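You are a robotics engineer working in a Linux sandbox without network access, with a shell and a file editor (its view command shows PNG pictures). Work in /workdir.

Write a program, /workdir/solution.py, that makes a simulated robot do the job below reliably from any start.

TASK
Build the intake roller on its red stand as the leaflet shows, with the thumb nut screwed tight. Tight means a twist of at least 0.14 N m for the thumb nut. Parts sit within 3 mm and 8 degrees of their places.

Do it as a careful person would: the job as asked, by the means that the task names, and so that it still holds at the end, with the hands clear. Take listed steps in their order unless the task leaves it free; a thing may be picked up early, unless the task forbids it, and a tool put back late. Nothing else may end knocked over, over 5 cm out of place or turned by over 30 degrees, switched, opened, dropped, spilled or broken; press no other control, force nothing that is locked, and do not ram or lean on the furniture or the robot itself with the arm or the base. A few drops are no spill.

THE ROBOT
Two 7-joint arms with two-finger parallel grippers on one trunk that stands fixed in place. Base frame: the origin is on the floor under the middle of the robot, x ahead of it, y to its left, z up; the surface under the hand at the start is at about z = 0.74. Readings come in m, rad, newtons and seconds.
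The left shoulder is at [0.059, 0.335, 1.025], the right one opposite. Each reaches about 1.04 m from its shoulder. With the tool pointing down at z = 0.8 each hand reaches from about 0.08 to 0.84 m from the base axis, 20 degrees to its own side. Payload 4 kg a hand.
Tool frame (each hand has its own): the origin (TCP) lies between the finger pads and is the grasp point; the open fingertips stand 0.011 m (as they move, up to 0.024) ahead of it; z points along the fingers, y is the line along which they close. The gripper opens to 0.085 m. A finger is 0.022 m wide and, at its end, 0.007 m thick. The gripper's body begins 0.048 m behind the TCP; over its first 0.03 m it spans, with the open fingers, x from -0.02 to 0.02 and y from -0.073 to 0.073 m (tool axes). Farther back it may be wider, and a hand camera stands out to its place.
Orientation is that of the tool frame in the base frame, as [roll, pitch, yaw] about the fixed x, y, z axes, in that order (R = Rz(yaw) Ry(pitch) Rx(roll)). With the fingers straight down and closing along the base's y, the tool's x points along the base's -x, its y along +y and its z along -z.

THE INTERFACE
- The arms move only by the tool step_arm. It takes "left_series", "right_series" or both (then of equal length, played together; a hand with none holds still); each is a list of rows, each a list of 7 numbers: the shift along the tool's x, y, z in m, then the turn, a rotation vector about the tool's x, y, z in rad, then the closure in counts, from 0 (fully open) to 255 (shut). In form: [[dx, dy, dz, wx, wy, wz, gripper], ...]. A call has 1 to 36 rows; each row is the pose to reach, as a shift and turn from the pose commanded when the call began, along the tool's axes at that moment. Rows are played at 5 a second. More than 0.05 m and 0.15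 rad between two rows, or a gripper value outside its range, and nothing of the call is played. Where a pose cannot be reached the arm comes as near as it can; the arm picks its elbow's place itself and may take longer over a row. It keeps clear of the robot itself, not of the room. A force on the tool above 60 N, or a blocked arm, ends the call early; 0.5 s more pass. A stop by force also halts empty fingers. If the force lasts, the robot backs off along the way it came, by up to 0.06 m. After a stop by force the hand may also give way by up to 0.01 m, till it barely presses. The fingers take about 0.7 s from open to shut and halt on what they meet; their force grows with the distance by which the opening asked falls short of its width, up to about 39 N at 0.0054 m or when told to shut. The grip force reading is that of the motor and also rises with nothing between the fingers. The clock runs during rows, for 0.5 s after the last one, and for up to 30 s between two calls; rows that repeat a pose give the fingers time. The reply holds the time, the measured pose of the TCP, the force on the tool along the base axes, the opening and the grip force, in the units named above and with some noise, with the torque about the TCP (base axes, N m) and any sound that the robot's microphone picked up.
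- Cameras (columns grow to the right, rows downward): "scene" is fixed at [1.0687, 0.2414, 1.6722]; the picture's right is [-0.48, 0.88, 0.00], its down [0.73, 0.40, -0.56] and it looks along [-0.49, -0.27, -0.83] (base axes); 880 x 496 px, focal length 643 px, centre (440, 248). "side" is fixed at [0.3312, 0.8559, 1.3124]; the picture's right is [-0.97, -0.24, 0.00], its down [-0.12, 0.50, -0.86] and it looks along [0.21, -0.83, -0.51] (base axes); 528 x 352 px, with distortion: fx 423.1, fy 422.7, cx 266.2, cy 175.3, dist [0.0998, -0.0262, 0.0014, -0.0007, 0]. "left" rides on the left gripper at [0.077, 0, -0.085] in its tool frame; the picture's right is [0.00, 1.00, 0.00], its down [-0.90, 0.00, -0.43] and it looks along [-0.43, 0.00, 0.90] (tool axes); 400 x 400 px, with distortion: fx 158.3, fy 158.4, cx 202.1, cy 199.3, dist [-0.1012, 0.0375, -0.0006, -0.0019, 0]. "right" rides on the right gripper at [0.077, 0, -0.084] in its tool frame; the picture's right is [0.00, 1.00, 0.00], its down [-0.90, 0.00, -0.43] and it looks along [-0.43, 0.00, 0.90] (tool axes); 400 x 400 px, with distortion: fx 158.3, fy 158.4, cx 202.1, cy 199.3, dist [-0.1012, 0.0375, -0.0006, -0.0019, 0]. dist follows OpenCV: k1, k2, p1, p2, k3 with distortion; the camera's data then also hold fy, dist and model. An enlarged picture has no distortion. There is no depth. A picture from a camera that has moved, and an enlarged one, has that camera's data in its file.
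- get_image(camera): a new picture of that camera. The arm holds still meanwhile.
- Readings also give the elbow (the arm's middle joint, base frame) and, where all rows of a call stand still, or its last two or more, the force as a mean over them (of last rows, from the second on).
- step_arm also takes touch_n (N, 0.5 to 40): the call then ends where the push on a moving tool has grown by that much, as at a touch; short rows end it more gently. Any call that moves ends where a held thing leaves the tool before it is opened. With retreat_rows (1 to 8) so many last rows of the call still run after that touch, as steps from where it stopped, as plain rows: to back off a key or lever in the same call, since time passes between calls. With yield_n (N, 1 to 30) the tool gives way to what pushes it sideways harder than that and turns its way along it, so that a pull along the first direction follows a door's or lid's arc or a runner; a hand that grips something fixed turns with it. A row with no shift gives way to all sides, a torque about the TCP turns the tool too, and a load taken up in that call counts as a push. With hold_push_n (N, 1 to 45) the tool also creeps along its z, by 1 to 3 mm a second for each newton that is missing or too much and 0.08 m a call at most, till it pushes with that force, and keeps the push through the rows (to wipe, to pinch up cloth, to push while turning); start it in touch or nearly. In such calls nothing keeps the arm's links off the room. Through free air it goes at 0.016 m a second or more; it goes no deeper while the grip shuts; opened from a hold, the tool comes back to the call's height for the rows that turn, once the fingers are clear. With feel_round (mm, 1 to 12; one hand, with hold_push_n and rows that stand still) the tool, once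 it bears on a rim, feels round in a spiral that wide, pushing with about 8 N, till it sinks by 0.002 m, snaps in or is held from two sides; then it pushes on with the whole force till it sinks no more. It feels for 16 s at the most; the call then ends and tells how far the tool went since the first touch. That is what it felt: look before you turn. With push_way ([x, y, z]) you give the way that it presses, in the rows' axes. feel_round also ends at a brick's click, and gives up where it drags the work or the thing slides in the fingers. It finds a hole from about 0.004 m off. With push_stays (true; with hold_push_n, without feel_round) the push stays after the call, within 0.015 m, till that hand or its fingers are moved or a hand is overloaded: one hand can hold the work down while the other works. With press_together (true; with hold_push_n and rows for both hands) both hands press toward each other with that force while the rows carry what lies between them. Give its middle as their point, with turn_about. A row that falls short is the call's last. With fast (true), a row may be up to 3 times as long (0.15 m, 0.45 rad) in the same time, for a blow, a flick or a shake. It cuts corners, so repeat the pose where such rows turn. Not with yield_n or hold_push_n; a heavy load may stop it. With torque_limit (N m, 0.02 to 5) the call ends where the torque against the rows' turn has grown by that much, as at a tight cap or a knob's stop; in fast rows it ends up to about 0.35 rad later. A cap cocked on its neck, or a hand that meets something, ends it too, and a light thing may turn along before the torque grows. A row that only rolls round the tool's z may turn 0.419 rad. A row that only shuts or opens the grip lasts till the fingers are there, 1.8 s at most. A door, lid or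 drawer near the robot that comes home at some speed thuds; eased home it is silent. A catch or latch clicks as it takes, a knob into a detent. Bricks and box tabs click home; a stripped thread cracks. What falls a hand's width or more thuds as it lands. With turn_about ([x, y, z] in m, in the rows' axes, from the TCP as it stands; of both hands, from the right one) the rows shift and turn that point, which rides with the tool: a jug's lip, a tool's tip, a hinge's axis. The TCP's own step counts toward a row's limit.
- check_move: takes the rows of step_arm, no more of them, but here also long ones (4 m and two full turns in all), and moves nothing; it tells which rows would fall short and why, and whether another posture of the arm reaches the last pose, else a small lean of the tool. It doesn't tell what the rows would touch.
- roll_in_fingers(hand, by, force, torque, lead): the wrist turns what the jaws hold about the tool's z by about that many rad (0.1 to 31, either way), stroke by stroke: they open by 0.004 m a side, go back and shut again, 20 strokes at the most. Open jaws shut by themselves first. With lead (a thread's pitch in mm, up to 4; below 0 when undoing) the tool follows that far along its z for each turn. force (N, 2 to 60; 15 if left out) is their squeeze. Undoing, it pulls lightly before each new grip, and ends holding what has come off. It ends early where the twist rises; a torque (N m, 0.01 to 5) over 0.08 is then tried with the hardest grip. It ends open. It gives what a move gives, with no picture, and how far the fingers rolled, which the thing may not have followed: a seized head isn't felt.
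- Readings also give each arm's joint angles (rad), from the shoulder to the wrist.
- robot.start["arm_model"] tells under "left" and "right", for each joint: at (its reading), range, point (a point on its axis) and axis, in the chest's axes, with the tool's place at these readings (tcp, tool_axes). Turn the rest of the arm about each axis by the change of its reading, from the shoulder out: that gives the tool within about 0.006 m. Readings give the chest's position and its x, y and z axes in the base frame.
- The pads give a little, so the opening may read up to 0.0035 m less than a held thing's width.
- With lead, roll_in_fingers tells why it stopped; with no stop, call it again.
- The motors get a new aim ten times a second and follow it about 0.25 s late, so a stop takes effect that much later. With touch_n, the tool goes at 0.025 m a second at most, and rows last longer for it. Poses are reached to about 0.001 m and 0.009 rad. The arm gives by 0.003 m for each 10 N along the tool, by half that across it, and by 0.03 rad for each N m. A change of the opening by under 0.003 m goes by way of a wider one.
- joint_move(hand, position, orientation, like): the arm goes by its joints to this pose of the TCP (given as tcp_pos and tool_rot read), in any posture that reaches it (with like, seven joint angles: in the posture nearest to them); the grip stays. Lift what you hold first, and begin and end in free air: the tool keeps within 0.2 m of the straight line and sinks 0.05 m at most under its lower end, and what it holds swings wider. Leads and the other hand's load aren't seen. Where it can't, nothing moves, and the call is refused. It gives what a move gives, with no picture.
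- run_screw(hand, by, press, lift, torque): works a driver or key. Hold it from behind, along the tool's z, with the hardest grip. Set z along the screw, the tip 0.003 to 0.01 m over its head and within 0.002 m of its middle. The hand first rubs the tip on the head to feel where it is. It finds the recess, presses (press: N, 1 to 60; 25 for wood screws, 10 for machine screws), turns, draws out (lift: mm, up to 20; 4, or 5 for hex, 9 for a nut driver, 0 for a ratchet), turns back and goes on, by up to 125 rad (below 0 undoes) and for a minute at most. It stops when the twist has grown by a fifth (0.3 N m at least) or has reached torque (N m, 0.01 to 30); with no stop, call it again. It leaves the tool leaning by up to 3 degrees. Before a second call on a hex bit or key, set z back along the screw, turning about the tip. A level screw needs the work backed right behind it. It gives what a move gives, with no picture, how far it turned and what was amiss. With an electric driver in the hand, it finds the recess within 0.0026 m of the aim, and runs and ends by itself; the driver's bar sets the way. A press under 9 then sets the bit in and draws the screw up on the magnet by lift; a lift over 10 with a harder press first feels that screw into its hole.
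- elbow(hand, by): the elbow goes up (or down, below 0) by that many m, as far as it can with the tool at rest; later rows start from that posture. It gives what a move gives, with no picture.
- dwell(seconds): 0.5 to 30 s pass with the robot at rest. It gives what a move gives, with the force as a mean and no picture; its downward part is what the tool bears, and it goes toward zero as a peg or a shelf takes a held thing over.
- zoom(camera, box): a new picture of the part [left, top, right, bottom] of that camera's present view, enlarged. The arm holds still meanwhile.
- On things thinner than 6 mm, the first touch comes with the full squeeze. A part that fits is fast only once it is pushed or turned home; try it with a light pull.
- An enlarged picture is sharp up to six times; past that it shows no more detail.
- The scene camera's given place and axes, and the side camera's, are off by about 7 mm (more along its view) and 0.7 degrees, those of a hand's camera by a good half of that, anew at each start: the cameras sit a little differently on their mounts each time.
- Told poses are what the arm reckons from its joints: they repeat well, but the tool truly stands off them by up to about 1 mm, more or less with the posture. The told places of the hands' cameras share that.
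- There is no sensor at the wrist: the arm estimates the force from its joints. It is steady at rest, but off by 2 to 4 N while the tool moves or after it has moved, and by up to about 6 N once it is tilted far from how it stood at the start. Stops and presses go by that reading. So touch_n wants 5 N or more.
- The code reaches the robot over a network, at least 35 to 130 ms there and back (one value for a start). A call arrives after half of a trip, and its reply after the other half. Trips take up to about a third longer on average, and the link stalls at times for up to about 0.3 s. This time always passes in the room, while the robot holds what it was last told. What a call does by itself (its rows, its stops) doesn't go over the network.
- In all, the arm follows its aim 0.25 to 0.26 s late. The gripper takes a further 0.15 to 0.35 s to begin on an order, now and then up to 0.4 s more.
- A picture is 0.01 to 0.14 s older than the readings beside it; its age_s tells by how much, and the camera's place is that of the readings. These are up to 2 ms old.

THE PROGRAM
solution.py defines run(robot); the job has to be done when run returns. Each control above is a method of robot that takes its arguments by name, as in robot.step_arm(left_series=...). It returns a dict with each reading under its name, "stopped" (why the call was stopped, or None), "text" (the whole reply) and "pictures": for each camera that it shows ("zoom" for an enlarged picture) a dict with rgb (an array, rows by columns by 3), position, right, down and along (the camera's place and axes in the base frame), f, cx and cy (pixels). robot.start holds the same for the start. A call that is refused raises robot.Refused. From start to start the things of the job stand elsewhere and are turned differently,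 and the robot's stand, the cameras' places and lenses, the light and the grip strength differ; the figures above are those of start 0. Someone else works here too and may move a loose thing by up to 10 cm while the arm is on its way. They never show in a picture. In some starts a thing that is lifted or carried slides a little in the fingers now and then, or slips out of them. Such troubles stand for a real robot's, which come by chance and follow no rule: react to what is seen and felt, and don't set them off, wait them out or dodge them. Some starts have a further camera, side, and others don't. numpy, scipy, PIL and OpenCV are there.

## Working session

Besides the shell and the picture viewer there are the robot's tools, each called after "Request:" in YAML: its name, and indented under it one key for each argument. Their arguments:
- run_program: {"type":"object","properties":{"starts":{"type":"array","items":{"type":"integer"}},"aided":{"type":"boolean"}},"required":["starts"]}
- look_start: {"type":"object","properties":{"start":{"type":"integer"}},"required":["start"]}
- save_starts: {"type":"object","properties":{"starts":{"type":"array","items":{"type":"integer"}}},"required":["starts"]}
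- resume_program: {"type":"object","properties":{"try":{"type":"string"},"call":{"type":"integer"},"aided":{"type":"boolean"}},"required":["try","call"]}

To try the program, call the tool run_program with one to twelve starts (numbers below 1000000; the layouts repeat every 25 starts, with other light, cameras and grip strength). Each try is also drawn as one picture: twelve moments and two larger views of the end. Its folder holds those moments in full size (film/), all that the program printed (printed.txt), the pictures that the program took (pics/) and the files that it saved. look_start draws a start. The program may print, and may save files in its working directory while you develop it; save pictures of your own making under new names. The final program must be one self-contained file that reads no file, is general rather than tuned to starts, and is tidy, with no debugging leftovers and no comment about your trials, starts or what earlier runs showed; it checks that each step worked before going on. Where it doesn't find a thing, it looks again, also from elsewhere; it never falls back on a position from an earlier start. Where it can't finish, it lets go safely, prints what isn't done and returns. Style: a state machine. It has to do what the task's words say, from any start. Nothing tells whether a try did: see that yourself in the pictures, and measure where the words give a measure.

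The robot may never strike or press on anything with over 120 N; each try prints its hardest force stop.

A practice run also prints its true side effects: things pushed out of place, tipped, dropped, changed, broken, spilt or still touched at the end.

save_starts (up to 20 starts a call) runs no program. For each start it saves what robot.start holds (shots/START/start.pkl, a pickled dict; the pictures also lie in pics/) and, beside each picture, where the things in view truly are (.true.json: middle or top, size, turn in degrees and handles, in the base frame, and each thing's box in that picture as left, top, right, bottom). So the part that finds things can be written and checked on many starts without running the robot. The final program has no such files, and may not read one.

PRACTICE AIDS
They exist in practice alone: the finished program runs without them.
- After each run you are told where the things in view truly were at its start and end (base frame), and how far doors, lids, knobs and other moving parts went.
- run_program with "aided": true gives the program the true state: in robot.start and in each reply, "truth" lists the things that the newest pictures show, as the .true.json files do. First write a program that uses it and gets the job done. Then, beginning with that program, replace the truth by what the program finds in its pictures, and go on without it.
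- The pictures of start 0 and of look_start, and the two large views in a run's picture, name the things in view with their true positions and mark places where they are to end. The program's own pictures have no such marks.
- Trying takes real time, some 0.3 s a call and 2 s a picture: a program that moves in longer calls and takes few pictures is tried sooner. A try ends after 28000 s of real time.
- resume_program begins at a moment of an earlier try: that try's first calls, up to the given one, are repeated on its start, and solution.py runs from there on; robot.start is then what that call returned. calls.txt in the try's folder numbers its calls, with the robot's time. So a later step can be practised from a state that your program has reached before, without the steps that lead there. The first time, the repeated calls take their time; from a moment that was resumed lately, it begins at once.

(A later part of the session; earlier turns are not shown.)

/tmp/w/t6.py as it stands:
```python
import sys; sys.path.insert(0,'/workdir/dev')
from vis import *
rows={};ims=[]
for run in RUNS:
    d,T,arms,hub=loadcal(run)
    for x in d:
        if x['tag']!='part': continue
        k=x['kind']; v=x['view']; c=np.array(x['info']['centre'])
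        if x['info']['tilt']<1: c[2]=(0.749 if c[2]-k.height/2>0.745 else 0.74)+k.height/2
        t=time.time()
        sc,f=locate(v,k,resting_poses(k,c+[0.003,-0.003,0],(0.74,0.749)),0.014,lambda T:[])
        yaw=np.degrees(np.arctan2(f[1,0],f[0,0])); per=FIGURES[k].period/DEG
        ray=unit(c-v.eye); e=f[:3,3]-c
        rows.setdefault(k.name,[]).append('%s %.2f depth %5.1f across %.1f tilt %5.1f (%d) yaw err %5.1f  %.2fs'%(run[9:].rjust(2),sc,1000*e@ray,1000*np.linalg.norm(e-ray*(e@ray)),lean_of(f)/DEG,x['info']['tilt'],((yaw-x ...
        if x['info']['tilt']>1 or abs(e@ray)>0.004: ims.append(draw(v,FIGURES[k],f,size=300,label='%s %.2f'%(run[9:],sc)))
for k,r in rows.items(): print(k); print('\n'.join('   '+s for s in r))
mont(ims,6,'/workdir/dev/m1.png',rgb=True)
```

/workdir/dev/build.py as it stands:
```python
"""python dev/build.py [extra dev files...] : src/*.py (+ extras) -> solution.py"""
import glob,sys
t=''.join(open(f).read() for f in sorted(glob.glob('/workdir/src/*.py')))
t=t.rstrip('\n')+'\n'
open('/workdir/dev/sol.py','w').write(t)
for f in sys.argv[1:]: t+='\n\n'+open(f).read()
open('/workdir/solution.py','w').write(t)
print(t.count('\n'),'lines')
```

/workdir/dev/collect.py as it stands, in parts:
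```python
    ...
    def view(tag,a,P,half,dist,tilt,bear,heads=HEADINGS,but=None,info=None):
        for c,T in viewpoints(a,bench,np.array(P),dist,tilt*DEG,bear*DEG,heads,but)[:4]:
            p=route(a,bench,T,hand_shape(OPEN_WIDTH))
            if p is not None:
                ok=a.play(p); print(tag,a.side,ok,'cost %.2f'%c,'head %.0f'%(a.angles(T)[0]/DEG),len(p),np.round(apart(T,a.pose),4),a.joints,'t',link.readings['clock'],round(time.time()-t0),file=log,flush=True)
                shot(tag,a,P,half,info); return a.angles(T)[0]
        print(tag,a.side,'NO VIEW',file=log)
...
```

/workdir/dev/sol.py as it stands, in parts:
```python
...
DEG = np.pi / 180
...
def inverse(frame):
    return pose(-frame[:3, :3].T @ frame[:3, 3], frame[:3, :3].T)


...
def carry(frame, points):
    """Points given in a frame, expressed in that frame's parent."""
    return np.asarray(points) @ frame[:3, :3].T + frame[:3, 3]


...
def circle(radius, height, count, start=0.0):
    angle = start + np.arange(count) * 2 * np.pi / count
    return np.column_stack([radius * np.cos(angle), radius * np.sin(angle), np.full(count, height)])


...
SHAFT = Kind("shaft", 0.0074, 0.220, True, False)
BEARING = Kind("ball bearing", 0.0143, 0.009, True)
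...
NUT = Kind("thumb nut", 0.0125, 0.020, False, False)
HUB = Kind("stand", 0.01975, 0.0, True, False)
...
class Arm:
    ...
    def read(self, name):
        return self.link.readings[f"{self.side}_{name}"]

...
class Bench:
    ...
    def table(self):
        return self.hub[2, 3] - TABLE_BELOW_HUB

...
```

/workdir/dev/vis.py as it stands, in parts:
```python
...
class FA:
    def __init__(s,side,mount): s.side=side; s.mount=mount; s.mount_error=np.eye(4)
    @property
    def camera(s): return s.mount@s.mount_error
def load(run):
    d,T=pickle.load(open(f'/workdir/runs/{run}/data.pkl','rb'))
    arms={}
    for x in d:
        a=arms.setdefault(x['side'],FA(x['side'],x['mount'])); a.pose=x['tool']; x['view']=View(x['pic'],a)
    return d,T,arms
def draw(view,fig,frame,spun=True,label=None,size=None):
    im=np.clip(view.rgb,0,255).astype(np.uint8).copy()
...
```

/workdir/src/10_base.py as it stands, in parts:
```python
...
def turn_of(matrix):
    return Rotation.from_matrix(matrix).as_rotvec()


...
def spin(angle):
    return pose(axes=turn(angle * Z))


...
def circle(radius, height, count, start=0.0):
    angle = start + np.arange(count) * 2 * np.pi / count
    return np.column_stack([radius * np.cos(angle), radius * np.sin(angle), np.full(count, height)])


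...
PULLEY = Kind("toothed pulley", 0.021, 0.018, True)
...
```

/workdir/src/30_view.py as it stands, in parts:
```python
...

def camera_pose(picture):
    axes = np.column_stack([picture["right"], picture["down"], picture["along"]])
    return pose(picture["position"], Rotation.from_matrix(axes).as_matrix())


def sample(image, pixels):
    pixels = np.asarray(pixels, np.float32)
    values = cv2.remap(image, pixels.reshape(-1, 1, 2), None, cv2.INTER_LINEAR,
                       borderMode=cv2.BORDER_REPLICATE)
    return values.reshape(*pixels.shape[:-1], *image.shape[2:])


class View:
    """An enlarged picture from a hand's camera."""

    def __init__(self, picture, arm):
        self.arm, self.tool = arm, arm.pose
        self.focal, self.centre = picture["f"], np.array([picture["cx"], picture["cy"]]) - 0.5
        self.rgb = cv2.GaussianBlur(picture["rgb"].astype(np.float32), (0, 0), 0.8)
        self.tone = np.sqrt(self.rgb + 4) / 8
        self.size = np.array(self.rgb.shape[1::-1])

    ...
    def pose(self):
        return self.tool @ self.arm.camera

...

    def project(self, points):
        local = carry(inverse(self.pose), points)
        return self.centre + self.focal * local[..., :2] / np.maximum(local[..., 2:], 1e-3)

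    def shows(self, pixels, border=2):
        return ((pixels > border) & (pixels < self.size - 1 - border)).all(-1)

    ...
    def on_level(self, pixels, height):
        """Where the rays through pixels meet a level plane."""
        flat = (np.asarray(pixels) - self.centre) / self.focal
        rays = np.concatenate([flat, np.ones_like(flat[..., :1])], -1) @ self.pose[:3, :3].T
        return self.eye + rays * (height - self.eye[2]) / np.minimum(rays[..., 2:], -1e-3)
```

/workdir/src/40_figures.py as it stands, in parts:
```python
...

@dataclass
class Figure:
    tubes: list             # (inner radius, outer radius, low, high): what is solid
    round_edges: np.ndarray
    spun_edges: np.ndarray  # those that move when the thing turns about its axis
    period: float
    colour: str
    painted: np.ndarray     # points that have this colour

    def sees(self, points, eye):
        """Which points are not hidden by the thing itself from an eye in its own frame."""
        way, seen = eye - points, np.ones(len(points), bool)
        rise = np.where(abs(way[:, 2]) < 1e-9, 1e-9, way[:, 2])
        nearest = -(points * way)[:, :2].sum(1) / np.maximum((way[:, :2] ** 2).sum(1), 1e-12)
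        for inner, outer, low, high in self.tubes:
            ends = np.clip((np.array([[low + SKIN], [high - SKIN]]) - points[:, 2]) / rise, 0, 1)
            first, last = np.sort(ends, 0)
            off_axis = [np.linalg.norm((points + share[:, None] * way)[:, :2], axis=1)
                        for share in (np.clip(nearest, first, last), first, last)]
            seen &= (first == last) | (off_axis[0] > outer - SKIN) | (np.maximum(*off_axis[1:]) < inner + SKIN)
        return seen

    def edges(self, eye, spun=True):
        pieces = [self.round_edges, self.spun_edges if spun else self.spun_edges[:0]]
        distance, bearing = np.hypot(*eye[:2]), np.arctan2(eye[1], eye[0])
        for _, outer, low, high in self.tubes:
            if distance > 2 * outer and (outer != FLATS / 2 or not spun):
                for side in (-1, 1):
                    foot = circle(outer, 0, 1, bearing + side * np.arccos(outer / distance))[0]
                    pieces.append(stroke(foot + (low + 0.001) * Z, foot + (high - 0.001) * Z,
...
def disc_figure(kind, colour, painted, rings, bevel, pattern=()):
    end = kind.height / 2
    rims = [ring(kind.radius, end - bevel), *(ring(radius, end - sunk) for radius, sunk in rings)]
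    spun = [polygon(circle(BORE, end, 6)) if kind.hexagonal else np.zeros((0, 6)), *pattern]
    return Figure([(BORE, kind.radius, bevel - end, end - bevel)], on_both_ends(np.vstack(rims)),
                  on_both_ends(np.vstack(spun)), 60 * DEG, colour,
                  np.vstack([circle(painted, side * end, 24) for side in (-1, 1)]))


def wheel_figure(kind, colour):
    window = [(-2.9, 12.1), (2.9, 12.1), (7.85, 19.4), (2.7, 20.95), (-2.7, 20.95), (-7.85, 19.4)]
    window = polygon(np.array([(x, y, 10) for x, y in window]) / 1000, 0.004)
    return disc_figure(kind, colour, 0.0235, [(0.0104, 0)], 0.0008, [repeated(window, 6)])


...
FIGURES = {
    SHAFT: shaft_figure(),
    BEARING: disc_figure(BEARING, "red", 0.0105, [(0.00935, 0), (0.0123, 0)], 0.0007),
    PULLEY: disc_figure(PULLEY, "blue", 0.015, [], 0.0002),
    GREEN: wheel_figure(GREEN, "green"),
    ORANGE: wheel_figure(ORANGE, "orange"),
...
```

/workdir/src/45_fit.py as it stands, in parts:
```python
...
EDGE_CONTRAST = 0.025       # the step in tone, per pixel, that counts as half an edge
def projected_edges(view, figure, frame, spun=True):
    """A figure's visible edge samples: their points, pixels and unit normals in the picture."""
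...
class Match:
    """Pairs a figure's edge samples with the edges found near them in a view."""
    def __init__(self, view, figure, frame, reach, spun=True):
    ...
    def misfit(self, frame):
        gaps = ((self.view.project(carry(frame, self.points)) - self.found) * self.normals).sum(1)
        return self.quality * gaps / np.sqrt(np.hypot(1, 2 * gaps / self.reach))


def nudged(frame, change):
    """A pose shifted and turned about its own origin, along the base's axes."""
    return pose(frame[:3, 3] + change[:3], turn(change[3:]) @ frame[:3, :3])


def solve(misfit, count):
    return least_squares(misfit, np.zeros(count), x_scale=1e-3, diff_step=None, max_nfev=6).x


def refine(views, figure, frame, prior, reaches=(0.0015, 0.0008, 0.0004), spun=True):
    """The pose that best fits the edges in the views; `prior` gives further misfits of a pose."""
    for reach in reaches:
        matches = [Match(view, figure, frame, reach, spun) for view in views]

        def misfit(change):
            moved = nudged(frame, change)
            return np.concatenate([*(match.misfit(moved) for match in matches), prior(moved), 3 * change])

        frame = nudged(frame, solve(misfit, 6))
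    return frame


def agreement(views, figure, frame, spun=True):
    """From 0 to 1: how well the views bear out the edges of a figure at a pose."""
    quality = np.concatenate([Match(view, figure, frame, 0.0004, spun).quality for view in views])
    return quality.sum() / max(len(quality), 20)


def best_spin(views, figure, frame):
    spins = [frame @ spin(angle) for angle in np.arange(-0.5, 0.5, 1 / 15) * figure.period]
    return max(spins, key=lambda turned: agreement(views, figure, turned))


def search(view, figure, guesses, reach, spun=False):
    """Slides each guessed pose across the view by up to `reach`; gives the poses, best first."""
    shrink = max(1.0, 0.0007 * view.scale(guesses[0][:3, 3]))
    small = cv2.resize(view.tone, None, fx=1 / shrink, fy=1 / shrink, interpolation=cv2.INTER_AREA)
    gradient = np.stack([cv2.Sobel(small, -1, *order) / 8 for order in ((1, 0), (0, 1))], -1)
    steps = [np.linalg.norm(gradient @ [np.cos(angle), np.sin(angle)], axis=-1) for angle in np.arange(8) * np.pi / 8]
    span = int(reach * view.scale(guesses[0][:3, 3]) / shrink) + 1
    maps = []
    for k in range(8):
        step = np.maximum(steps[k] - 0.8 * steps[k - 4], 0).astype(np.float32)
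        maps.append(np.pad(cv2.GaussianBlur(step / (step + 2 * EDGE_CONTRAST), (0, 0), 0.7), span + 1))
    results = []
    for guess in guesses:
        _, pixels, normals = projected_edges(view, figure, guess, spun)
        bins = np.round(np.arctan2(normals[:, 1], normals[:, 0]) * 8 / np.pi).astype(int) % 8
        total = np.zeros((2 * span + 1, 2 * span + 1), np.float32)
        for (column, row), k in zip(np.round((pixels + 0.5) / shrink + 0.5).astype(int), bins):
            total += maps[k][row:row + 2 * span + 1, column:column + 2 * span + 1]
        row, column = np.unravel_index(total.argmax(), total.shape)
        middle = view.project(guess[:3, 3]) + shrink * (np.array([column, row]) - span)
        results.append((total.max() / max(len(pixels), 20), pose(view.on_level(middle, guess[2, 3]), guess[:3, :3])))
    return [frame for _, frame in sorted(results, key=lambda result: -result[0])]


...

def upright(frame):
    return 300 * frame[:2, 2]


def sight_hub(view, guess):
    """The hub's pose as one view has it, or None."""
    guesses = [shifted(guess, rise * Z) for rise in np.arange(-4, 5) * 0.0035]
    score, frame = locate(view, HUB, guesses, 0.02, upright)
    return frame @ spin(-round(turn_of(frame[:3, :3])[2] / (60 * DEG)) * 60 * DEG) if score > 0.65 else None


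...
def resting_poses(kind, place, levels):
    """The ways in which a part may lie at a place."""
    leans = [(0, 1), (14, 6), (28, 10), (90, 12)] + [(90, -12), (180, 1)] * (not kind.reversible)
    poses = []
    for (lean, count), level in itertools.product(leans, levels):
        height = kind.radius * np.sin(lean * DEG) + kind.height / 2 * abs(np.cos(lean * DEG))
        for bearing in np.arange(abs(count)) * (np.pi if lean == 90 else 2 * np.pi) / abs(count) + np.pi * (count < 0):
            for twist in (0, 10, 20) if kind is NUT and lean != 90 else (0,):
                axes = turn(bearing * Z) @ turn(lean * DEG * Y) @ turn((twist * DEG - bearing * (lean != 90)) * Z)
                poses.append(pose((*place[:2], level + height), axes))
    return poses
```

```bash
cd /workdir && python - <<'E'
p='src/30_view.py'
t=open(p).read()
t=t.replace('''def camera_pose(picture):''','''TINTS = {"red": (1.0, 0.04), "green": (-0.84, -0.55), "orange": (0.65, -0.75), "yellow": (0.15, -1.09),
         "blue": (-0.45, 0.68), "maroon": (0.45, -0.02)}       # log(R/G), log(B/G) against grey


def chroma(rgb):
    return np.log(rgb[..., ::2] + 8.0) - np.log(rgb[..., 1:2] + 8.0)


def grey_of(rgb):
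    """A camera's colour cast, from a wide picture of the grey table."""
    tints = chroma(rgb[rgb.min(-1) > 60])
    grey = np.median(tints, 0)
    for radius in (0.2, 0.1, 0.05):
        near = np.linalg.norm(tints - grey, axis=1)
        grey = np.median(tints[near <= max(radius, near.min())], 0)
    return grey


def ramp(values, low, high):
    return np.clip((values - low) / (high - low), 0, 1)


def camera_pose(picture):''')
t=t.replace('''    def project(self, points):''','''    def likeness(self, colour):
        """From 0 to 1, for each pixel: how much it looks like a colour."""
        if colour not in self.maps:
            tints = chroma(self.rgb) - self.arm.grey
            depth = np.linalg.norm(tints, axis=-1)
            if colour in TINTS:
                share = tints @ TINTS[colour] / np.linalg.norm(TINTS[colour])
                like = (ramp(share / np.linalg.norm(TINTS[colour]), 0.45, 0.65)
                        * ramp(share / (depth + 1e-6), np.cos(20 * DEG), np.cos(13 * DEG)))
            else:
                small = cv2.resize(self.rgb.mean(-1), None, fx=0.25, fy=0.25, interpolation=cv2.INTER_AREA)
                window = int(np.clip(0.009 * self.scale(self.subject), 2, 49)) * 2 + 1
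                around = cv2.resize(cv2.medianBlur(small.astype(np.uint8), window), tuple(self.size))
                lighter = np.log(self.rgb.mean(-1) + 8) - np.log(around + 8.0)
                like = ramp(lighter, 0.03, 0.15) if colour == "white" else ramp(-lighter, 0.3, 0.5)
                like = like * ramp(depth, 0.22, 0.12)
            self.maps[colour] = like.astype(np.float32)
        return self.maps[colour]

    def project(self, points):''')
t=t.replace('''    def __init__(self, picture, arm):
        self.arm, self.tool = arm, arm.pose
''','''    def __init__(self, picture, arm, subject):
        self.arm, self.tool, self.subject, self.maps = arm, arm.pose, subject, {}
''')
open(p,'w').write(t)

p='src/45_fit.py'
t=open(p).read()
t=t.replace('''def best_spin(''','''def painted_pixels(view, figure, frame):
    points = figure.painted[figure.sees(figure.painted, carry(inverse(frame), view.eye))]
    pixels = view.project(carry(frame, points))
    return pixels[view.shows(pixels)]


def colouring(view, figure, frame):
    """From 0 to 1: how well the view bears out the colour of a figure at a pose."""
    pixels = painted_pixels(view, figure, frame)
    return sample(view.likeness(figure.colour), pixels).mean() if len(pixels) else 0.0


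def best_spin(''')
a=t.index('def search('); b=t.index('def upright')
t=t[:a]+'''def search(view, figure, guesses, reach, spun):
    """Slides each guessed pose across the view by up to `reach`; gives the poses, best first."""
    scale = view.scale(guesses[0][:3, 3])
    shrink = max(1.0, figure.grain * scale)
    span = int(reach * scale / shrink) + 1

    def shrunk(image):
        return cv2.resize(image, None, fx=1 / shrink, fy=1 / shrink, interpolation=cv2.INTER_AREA)

    gradient = np.stack([cv2.Sobel(shrunk(view.tone), -1, *order) / 8 for order in ((1, 0), (0, 1))], -1)
    steps = np.array([np.linalg.norm(gradient @ way[:2], axis=-1) for way in circle(1, 0, 16)[:8]])
    steps = np.maximum(steps - 0.8 * np.roll(steps, 4, 0), 0)
    maps = [*(steps / (steps + 2 * EDGE_CONTRAST)), shrunk(view.likeness(figure.colour))]
    maps = [np.pad(cv2.GaussianBlur(layer.astype(np.float32), (0, 0), 0.7), span + 1) for layer in maps]

    def mean_of(pixels, layers):
        total = np.zeros((2 * span + 1, 2 * span + 1), np.float32)
        for (column, row), layer in zip(((pixels + 0.5) / shrink + 1).astype(int), layers):
            total += maps[layer][row:row + 2 * span + 1, column:column + 2 * span + 1]
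        return total / max(len(pixels), 12)

    results = []
    for guess in guesses:
        _, pixels, normals = projected_edges(view, figure, guess, spun)
        ways = np.round(np.arctan2(normals[:, 1], normals[:, 0]) * 8 / np.pi).astype(int) % 8
        total = mean_of(pixels, ways) + 0.3 * mean_of(painted_pixels(view, figure, guess), itertools.repeat(8))
        row, column = np.unravel_index(total.argmax(), total.shape)
        middle = view.project(guess[:3, 3]) + shrink * (np.array([column, row]) - span)
        results.append((total.max(), pose(view.on_level(middle, guess[2, 3]), guess[:3, :3])))
    return [frame for _, frame in sorted(results, key=lambda result: -result[0])]


def locate(view, kind, guesses, reach, prior=lambda frame: [], tries=6):
    """The best fit of a kind of thing near the guessed poses: (agreement, colouring, pose)."""
    figure, fits = FIGURES[kind], []
    spun = kind in (SHAFT, NUT)
    for frame in search(view, figure, guesses, reach, spun)[:tries]:
        frame = refine([view], figure, frame, prior, (2 * figure.grain, figure.grain, figure.grain), spun)
        if len(figure.spun_edges):
            frame = best_spin([view], figure, frame)
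        frame = refine([view], figure, frame, prior, (figure.grain, 0.0004, 0.0004))
        fits.append((agreement([view], figure, frame), colouring(view, figure, frame), frame))
    return max(fits, key=lambda fit: fit[0] + 0.3 * fit[1])


'''+t[b:]
t=t.replace("score, frame = locate(view, HUB","score, _, frame = locate(view, HUB")
open(p,'w').write(t)
p='src/40_figures.py'
t=open(p).read()
t=t.replace('''    def sees(self''','''    @property
    def grain(self):
        """The size of the detail that a search goes by."""
        return np.clip(self.tubes[0][1] / 32, 0.0004, 0.0008) if self.tubes[0][0] else 0.0008

    def sees(self''')
open(p,'w').write(t)
p='dev/vis.py'
t=open(p).read()
t=t.replace("View(x['pic'],a)","View(x['pic'],a,x['point'])")
t=t.replace("    return d,T,arms\ndef draw","    st=pickle.load(open('/workdir/shots/%d/start.pkl'%(int(run.split('start')[1])%25),'rb'))\n    for k,a in arms.items(): a.grey=grey_of(st['pictures'][k]['rgb'])\n    return d,T,arms\ndef draw")
open(p,'w').write(t)
t=open('/tmp/w/t6.py').read()
t=t.replace("sc,f=locate(","sc,col,f=locate(").replace("'%s %.2f depth","'%s %.2f col %.2f depth").replace("rjust(2),sc,","rjust(2),sc,col,")
t=t.replace("if x['info']['tilt']>1 or abs(e@ray)>0.004:","if k is BEARING:")
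open('/tmp/w/t6.py','w').write(t)
E
python dev/build.py; python /tmp/w/t6.py | awk '/^[a-z]/{n=0;k=$0} {n++; if (k~/bearing|spacer|nut/ || n<5) print}'; python - <<'E'
import sys; sys.path.insert(0,'/workdir/dev')
from vis import *
np.set_printoptions(precision=2)
for s in range(25):
    st=pickle.load(open(f'/workdir/shots/{s}/start.pkl','rb'))
    print(s,[(grey_of(st['pictures'][k]['rgb'])-np.median(chroma(st['pictures'][k]['rgb'][85:115,120:280]).reshape(-1,2),0)) for k in ('left','right')],grey_of(st['pictures']['left']['rgb']),end='; ')
E
```

```text
901 lines
ball bearing
   12 0.73 col 1.00 depth   0.7 across 0.5 tilt   0.9 (0) yaw err   0.5  0.50s
   12 0.80 col 1.00 depth   1.0 across 0.2 tilt   0.8 (0) yaw err   0.0  0.43s
   14 0.76 col 1.00 depth   1.0 across 0.5 tilt   0.3 (0) yaw err  -0.2  0.43s
   14 0.77 col 1.00 depth   1.4 across 0.5 tilt   0.4 (0) yaw err   0.1  0.41s
   15 0.73 col 1.00 depth   1.2 across 0.4 tilt   0.2 (0) yaw err   0.3  0.38s
   15 0.78 col 1.00 depth  -0.1 across 1.0 tilt   0.9 (0) yaw err  -0.1  0.40s
   16 0.58 col 0.79 depth   2.7 across 1.3 tilt  30.3 (36) yaw err  18.4  0.41s
   16 0.76 col 1.00 depth   1.5 across 0.7 tilt  35.8 (36) yaw err   5.3  0.41s
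    2 0.74 col 1.00 depth   1.4 across 0.7 tilt  28.9 (28) yaw err  -0.4  0.45s
    2 0.80 col 1.00 depth   1.4 across 1.2 tilt  27.1 (28) yaw err   0.6  0.40s
    8 0.72 col 1.00 depth   1.5 across 0.6 tilt   0.3 (0) yaw err  -0.2  0.39s
    8 0.80 col 1.00 depth   1.7 across 0.7 tilt  28.1 (28) yaw err  -0.2  0.40s
    8 0.75 col 1.00 depth   1.0 across 0.7 tilt  28.2 (28) yaw err  -6.5  0.40s
green wheel
   12 0.83 col 1.00 depth   1.9 across 0.0 tilt   0.5 (0) yaw err  -0.1  0.42s
   12 0.84 col 1.00 depth   2.6 across 0.2 tilt   0.3 (0) yaw err  -0.3  0.42s
   14 0.83 col 1.00 depth   2.9 across 1.3 tilt   0.4 (0) yaw err  -0.4  0.37s
long spacer
   12 0.86 col 1.00 depth  -0.2 across 0.3 tilt   0.8 (0) yaw err  -0.0  0.26s
   14 0.77 col 0.63 depth  -0.5 across 2.0 tilt  90.1 (90) yaw err   0.0  0.24s
   14 0.52 col 0.76 depth   0.4 across 2.5 tilt  90.3 (90) yaw err  -0.0  0.24s
    8 0.85 col 1.00 depth   0.2 across 0.7 tilt   0.4 (0) yaw err  -0.0  0.26s
orange wheel
   12 0.83 col 1.00 depth   2.2 across 0.3 tilt   0.6 (0) yaw err   0.3  0.40s
   12 0.85 col 1.00 depth   2.6 across 0.6 tilt   0.1 (0) yaw err  -0.4  0.43s
   14 0.24 col 0.00 depth  -8.3 across 7.5 tilt  91.2 (0) yaw err   9.4  0.41s
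short spacer
   12 0.76 col 0.01 depth  -1.2 across 0.6 tilt  89.4 (90) yaw err   0.0  0.24s
   12 0.81 col 0.31 depth  -3.1 across 1.2 tilt  90.4 (90) yaw err   0.0  0.24s
   12 0.84 col 1.00 depth  -1.2 across 0.3 tilt   0.2 (0) yaw err  -0.0  0.27s
   14 0.86 col 1.00 depth   0.5 across 0.7 tilt   0.4 (0) yaw err  -0.0  0.23s
   14 0.84 col 1.00 depth   0.1 across 0.3 tilt   0.4 (0) yaw err   0.0  0.24s
   15 0.73 col 0.17 depth  -1.4 across 0.9 tilt  91.4 (90) yaw err   0.0  0.23s
   15 0.66 col 0.45 depth  -1.7 across 0.4 tilt  88.8 (90) yaw err   0.0  0.23s
   15 0.88 col 1.00 depth  -0.8 across 0.1 tilt   0.3 (0) yaw err  -0.0  0.23s
   16 0.84 col 1.00 depth  -0.6 across 0.5 tilt   0.7 (0) yaw err  -0.0  0.25s
    2 0.87 col 1.00 depth  -0.6 across 0.4 tilt   0.7 (0) yaw err   0.0  0.23s
    2 0.83 col 1.00 depth  -1.2 across 0.9 tilt   0.2 (0) yaw err   0.0  0.23s
    8 0.88 col 1.00 depth  -0.6 across 0.7 tilt   0.5 (0) yaw err  -0.0  0.24s
    8 0.85 col 1.00 depth  -0.9 across 0.3 tilt   0.3 (0) yaw err   0.0  0.23s
thumb nut
   12 0.82 col 1.00 depth   2.4 across 0.3 tilt   0.2 (0) yaw err   0.0  0.50s
   14 0.80 col 1.00 depth   1.2 across 0.5 tilt   0.4 (0) yaw err  -0.0  0.45s
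   15 0.77 col 0.66 depth  -3.5 across 1.0 tilt  90.2 (90) yaw err   0.0  0.43s
   15 0.44 col 0.94 depth   1.0 across 0.7 tilt  91.0 (90) yaw err  -0.0  0.42s
   16 0.73 col 1.00 depth   1.9 across 0.2 tilt   0.5 (0) yaw err  -0.0  0.44s
    2 0.73 col 1.00 depth   1.6 across 0.3 tilt   2.5 (0) yaw err   0.0  0.45s
    8 0.83 col 1.00 depth   0.9 across 0.2 tilt   0.2 (0) yaw err   0.0  0.46s
toothed pulley
   12 0.84 col 1.00 depth  -0.1 across 0.2 tilt   1.3 (0) yaw err  -0.6  0.36s
   14 0.84 col 1.00 depth  -0.3 across 0.3 tilt   0.8 (0) yaw err  -0.2  0.32s
   15 0.83 col 1.00 depth  -1.5 across 0.9 tilt   0.1 (0) yaw err  -0.3  0.31s
0 [array([0., 0.]), array([0., 0.])] [-0.03 -0.05]; 1 [array([0., 0.]), array([ 0., -0.])] [ 0.02 -0.11]; 2 [array([0., 0.]), array([0.  , 0.01])] [-0.03 -0.04]; 3 [array([-0.02,  0.03]), array([ 0., -0.])] [ 0.09 -0.14]; 4 [array([-0.  ,  0.01]), array([ 0., -0.])] [ 0.13 -0.14]; 5 [array([0., 0.]), array([-0.  ,  0.01])] [-0.03 -0.01]; 6 [array([ 0.01, -0.  ]), array([0.  , 0.01])] [ 0.02 -0.12]; 7 [array([-0.  ,  0.01]), array([0., 0.])] [ 0.06 -0.09]; 8 [array([0.01, 0.  ]), array([0.  , 0.01])] [ 0.07 -0.11]; 9 [array([ 0., -0.]), array([0., 0.])] [ 0.06 -0.1 ]; 10 [array([ 0., -0.]), array([-0.,  0.])] [ 0.11 -0.16]; 11 [array([0., 0.]), array([-0.  ,  0.01])] [-0.01 -0.08]; 12 [array([ 0., -0.]), array([0., 0.])] [ 0.05 -0.12]; 13 [array([ 0.01, -0.01]), array([-0.,  0.])] [ 0.06 -0.13]; 14 [array([ 0., -0.]), array([-0.,  0.])] [ 0.05 -0.11]; 15 [array([ 0., -0.]), array([-0.  ,  0.01])] [ 0.05 -0.11]; 16 [array([ 0.  , -0.01]), array([-0.,  0.])] [ 0.02 -0.08]; 17 [array([ 0.01, -0.  ]), array([-0.01,  0.  ])] [-0.01 -0.07]; 18 [array([ 0.01, -0.  ]), array([-0.,  0.])] [ 0.03 -0.1 ]; 19 [array([ 0., -0.]), array([-0.,  0.])]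 [ 0.08 -0.11]; 20 [array([0.01, 0.  ]), array([-0.,  0.])] [ 0.05 -0.08]; 21 [array([0.  , 0.01]), array([0., 0.])] [-0.05  0.01]; 22 [array([0., 0.]), array([-0.,  0.])] [ 0.04 -0.11]; 23 [array([ 0., -0.]), array([0., 0.])] [ 0.02 -0.08]; 24 [array([ 0.  , -0.01]), array([-0.,  0.])] [ 0.03 -0.08]; 
```

```bash
cd /workdir && python - <<'E'
p='src/45_fit.py'
t=open(p).read()
a=t.index('def locate('); b=t.index('def upright')
t=t[:a]+'''@dataclass
class Fit:
    pose: np.ndarray
    edges: float
    colour: float

    @property
    def score(self):
        return self.edges + 0.2 * self.colour


def locate(view, kind, guesses, reach, prior=lambda frame: []):
    """The best fit of a kind of thing within `reach` of the guessed poses."""
    figure, spun, fits = FIGURES[kind], kind in (SHAFT, NUT), []
    for _ in range(2):
        for frame in search(view, figure, guesses, reach, spun)[:4]:
            frame = refine(view, figure, frame, prior, (2 * figure.grain, figure.grain, figure.grain), spun)
            if len(figure.spun_edges):
                frame = best_spin(view, figure, frame)
            frame = refine(view, figure, frame, prior, (figure.grain, 0.0004, 0.0004))
            fits.append(Fit(frame, agreement(view, figure, frame), colouring(view, figure, frame)))
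        best = max(fits, key=lambda fit: fit.score)
        swing, reach = 0.002 / max(kind.radius, kind.height / 2), 0.003
        guesses = [nudged(best.pose, np.r_[0, 0, rise, best.pose[:3, :3] @ way]) for rise in (-0.003, 0, 0.003)
                   for way in (np.zeros(3), *circle(swing / 2, 0, 6), *circle(swing, 0, 6, 30 * DEG))]
    return best


'''+t[b:]
t=t.replace('''def refine(views, figure, frame, prior, reaches=(0.0015, 0.0008, 0.0004), spun=True):
    """The pose that best fits the edges in the views; `prior` gives further misfits of a pose."""
    for reach in reaches:
        matches = [Match(view, figure, frame, reach, spun) for view in views]
''','''def refine(view, figure, frame, prior, reaches, spun=True):
    """The pose that best fits the edges in a view; `prior` gives further misfits of a pose."""
    for reach in reaches:
        match = Match(view, figure, frame, reach, spun)
''')
t=t.replace("np.concatenate([*(match.misfit(moved) for match in matches), prior(moved), 3 * change])","np.concatenate([match.misfit(moved), prior(moved), 3 * change])")
t=t.replace("nudged(frame, solve(misfit, 6))","nudged(frame, least_squares(misfit, np.zeros(6), x_scale=1e-3, method=\"lm\", max_nfev=20).x)")
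t=t.replace('''def solve(misfit, count):
    return least_squares(misfit, np.zeros(count), x_scale=1e-3, diff_step=None, max_nfev=6).x


''','')
t=t.replace('''def agreement(views, figure, frame, spun=True):
    """From 0 to 1: how well the views bear out the edges of a figure at a pose."""
    quality = np.concatenate([Match(view, figure, frame, 0.0004, spun).quality for view in views])
''','''def agreement(view, figure, frame):
    """From 0 to 1: how well the view bears out the edges of a figure at a pose."""
    quality = Match(view, figure, frame, 0.0004).quality
''')
t=t.replace("def best_spin(views,","def best_spin(view,").replace("agreement(views, figure, turned)","agreement(view, figure, turned)")
t=t.replace('''    score, _, frame = locate(view, HUB, guesses, 0.02, upright)
    return frame @ spin(-round(turn_of(frame[:3, :3])[2] / (60 * DEG)) * 60 * DEG) if score > 0.65 else None
''','''    fit = locate(view, HUB, guesses, 0.025, upright)
    sixths = round(turn_of(fit.pose[:3, :3])[2] / (60 * DEG))
    return fit.pose @ spin(-sixths * 60 * DEG) if fit.edges > 0.62 and fit.colour > 0.3 else None
''')
t=t.replace("leans = [(0, 1), (14, 6), (28, 10), (90, 12)] + [(90, -12), (180, 1)]","leans = [(0, 1), (14, 6), (26, 10), (38, 12), (90, 18)] + [(90, -18), (180, 1)]")
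open(p,'w').write(t)
p='src/40_figures.py'
t=open(p).read()
t=t.replace('''                  np.vstack([circle(painted, side * end, 24) for side in (-1, 1)]))''','''                  np.vstack([circle(painted, -end, 24), circle(painted, end, 24),
                             circle(kind.radius, 0, 0 if kind in (BEARING, PULLEY) else 48)]))''')
t=t.replace("[(-2.9, 12.1), (2.9, 12.1), (7.85, 19.4), (2.7, 20.95), (-2.7, 20.95), (-7.85, 19.4)]","[(-2.8, 12.1), (2.8, 12.1), (7.6, 19.2), (2.7, 20.7), (-2.7, 20.7), (-7.6, 19.2)]").replace("[(0.0104, 0)]","[(0.0103, 0)]")
open(p,'w').write(t)
p='src/10_base.py'
t=open(p).read()
t=t.replace("angle = start + np.arange(count) * 2 * np.pi / count","angle = start + np.linspace(0, 2 * np.pi, count, endpoint=False)")
open(p,'w').write(t)
t=open('/tmp/w/t6.py').read()
t=t.replace("sc,col,f=locate(v,k,resting_poses(k,c+[0.003,-0.003,0],(0.74,0.749)),0.014,lambda T:[])","ft=locate(v,k,resting_poses(k,c+[0.003,-0.003,0],(0.74,0.749)),0.014); sc,col,f=ft.edges,ft.colour,ft.pose")
open('/tmp/w/t6.py','w').write(t)
E
python dev/build.py; python /tmp/w/t6.py | awk '/^[a-z]/{n=0;k=$0} {n++; if (k~/bearing|long|nut/ || n<5 || $0!~/\(0\)/) print}'
```

```text
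914 lines
ball bearing
   12 0.73 col 1.00 depth   0.7 across 0.5 tilt   1.0 (0) yaw err   0.7  0.64s
   12 0.80 col 1.00 depth   1.0 across 0.2 tilt   0.7 (0) yaw err   0.4  0.67s
   14 0.76 col 1.00 depth   1.2 across 0.5 tilt   0.4 (0) yaw err   0.0  0.63s
   14 0.77 col 1.00 depth   1.4 across 0.5 tilt   0.5 (0) yaw err   0.3  0.61s
   15 0.71 col 1.00 depth  -0.7 across 0.5 tilt   1.7 (0) yaw err   0.3  0.67s
   15 0.74 col 1.00 depth  -3.8 across 0.8 tilt   2.3 (0) yaw err  -0.1  0.66s
   16 0.77 col 0.98 depth   1.8 across 0.7 tilt  35.9 (36) yaw err  -5.4  0.62s
   16 0.76 col 1.00 depth   1.4 across 0.7 tilt  36.0 (36) yaw err  -5.4  0.62s
    2 0.78 col 0.98 depth   0.4 across 0.6 tilt  27.4 (28) yaw err   5.9  0.64s
    2 0.80 col 1.00 depth   1.4 across 1.2 tilt  27.0 (28) yaw err   0.6  0.62s
    8 0.59 col 0.87 depth  -1.3 across 1.6 tilt   9.0 (0) yaw err   0.4  0.63s
    8 0.80 col 1.00 depth   1.5 across 0.7 tilt  28.0 (28) yaw err  -6.4  0.60s
    8 0.75 col 1.00 depth   1.2 across 0.7 tilt  28.3 (28) yaw err  -6.9  0.64s
green wheel
   12 0.81 col 0.89 depth   1.8 across 0.1 tilt   0.6 (0) yaw err   0.2  0.64s
   12 0.82 col 0.91 depth   2.5 across 0.2 tilt   0.3 (0) yaw err  -0.4  0.63s
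   14 0.82 col 0.90 depth   2.8 across 1.3 tilt   0.4 (0) yaw err  -0.5  0.61s
   16 0.68 col 0.68 depth  -0.9 across 0.6 tilt  10.8 (13) yaw err  -0.6  0.69s
   16 0.78 col 0.93 depth   2.0 across 0.8 tilt  12.4 (13) yaw err   0.4  0.65s
    8 0.79 col 0.94 depth   2.4 across 0.3 tilt  13.8 (14) yaw err  -1.7  0.61s
    8 0.80 col 0.93 depth   2.5 across 0.4 tilt  13.1 (14) yaw err  -0.3  0.61s
long spacer
   12 0.86 col 0.50 depth  -0.1 across 0.3 tilt   0.8 (0) yaw err  -0.0  0.41s
   14 0.77 col 0.71 depth  -2.0 across 2.0 tilt  89.4 (90) yaw err  -0.0  0.52s
   14 0.77 col 0.77 depth  -0.5 across 1.6 tilt  91.2 (90) yaw err  -0.0  0.47s
    8 0.85 col 0.50 depth   0.2 across 0.8 tilt   0.4 (0) yaw err  -0.0  0.36s
orange wheel
   12 0.81 col 0.99 depth   2.0 across 0.4 tilt   0.7 (0) yaw err   0.3  0.62s
   12 0.83 col 0.92 depth   2.4 across 0.6 tilt   0.1 (0) yaw err  -0.4  0.64s
   14 0.34 col 0.00 depth -10.9 across 11.8 tilt  99.4 (0) yaw err  -9.7  0.58s
   16 0.80 col 0.96 depth   2.3 across 0.2 tilt  11.6 (12) yaw err   0.1  0.66s
   16 0.80 col 1.00 depth   2.0 across 0.4 tilt  12.0 (12) yaw err   0.2  0.54s
    2 0.82 col 0.99 depth   1.4 across 0.3 tilt  20.3 (20) yaw err   2.7  0.53s
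    2 0.80 col 0.98 depth   1.2 across 0.1 tilt  19.5 (20) yaw err   2.9  0.59s
short spacer
   12 0.77 col 0.42 depth  -1.2 across 0.7 tilt  89.5 (90) yaw err   0.0  0.39s
   12 0.81 col 0.50 depth  -3.9 across 1.2 tilt  90.4 (90) yaw err   0.0  0.46s
   12 0.84 col 0.50 depth  -1.2 across 0.3 tilt   0.2 (0) yaw err  -0.0  0.43s
   15 0.74 col 0.43 depth  -1.3 across 0.9 tilt  91.3 (90) yaw err  -0.0  0.39s
   15 0.65 col 0.39 depth  -9.8 across 1.0 tilt  98.4 (90) yaw err  -0.0  0.49s
thumb nut
   12 0.82 col 1.00 depth   2.4 across 0.3 tilt   0.3 (0) yaw err   0.0  0.69s
   14 0.80 col 1.00 depth   1.1 across 0.5 tilt   0.4 (0) yaw err  -0.0  0.65s
   15 0.75 col 0.78 depth  -2.8 across 1.0 tilt  90.4 (90) yaw err   0.0  0.72s
   15 0.61 col 1.00 depth   7.0 across 1.1 tilt  96.6 (90) yaw err  -0.0  0.75s
   16 0.73 col 1.00 depth   1.5 across 0.7 tilt   2.7 (0) yaw err   0.0  0.68s
    2 0.73 col 1.00 depth   1.6 across 0.3 tilt   2.6 (0) yaw err   0.0  0.72s
    8 0.83 col 1.00 depth   1.2 across 0.2 tilt   0.4 (0) yaw err   0.0  0.65s
toothed pulley
   12 0.84 col 1.00 depth  -0.2 across 0.2 tilt   1.4 (0) yaw err  -0.0  0.53s
   14 0.85 col 1.00 depth  -0.3 across 0.3 tilt   0.8 (0) yaw err  -0.3  0.45s
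   15 0.83 col 1.00 depth  -1.5 across 0.8 tilt   0.1 (0) yaw err  -0.1  0.48s
```

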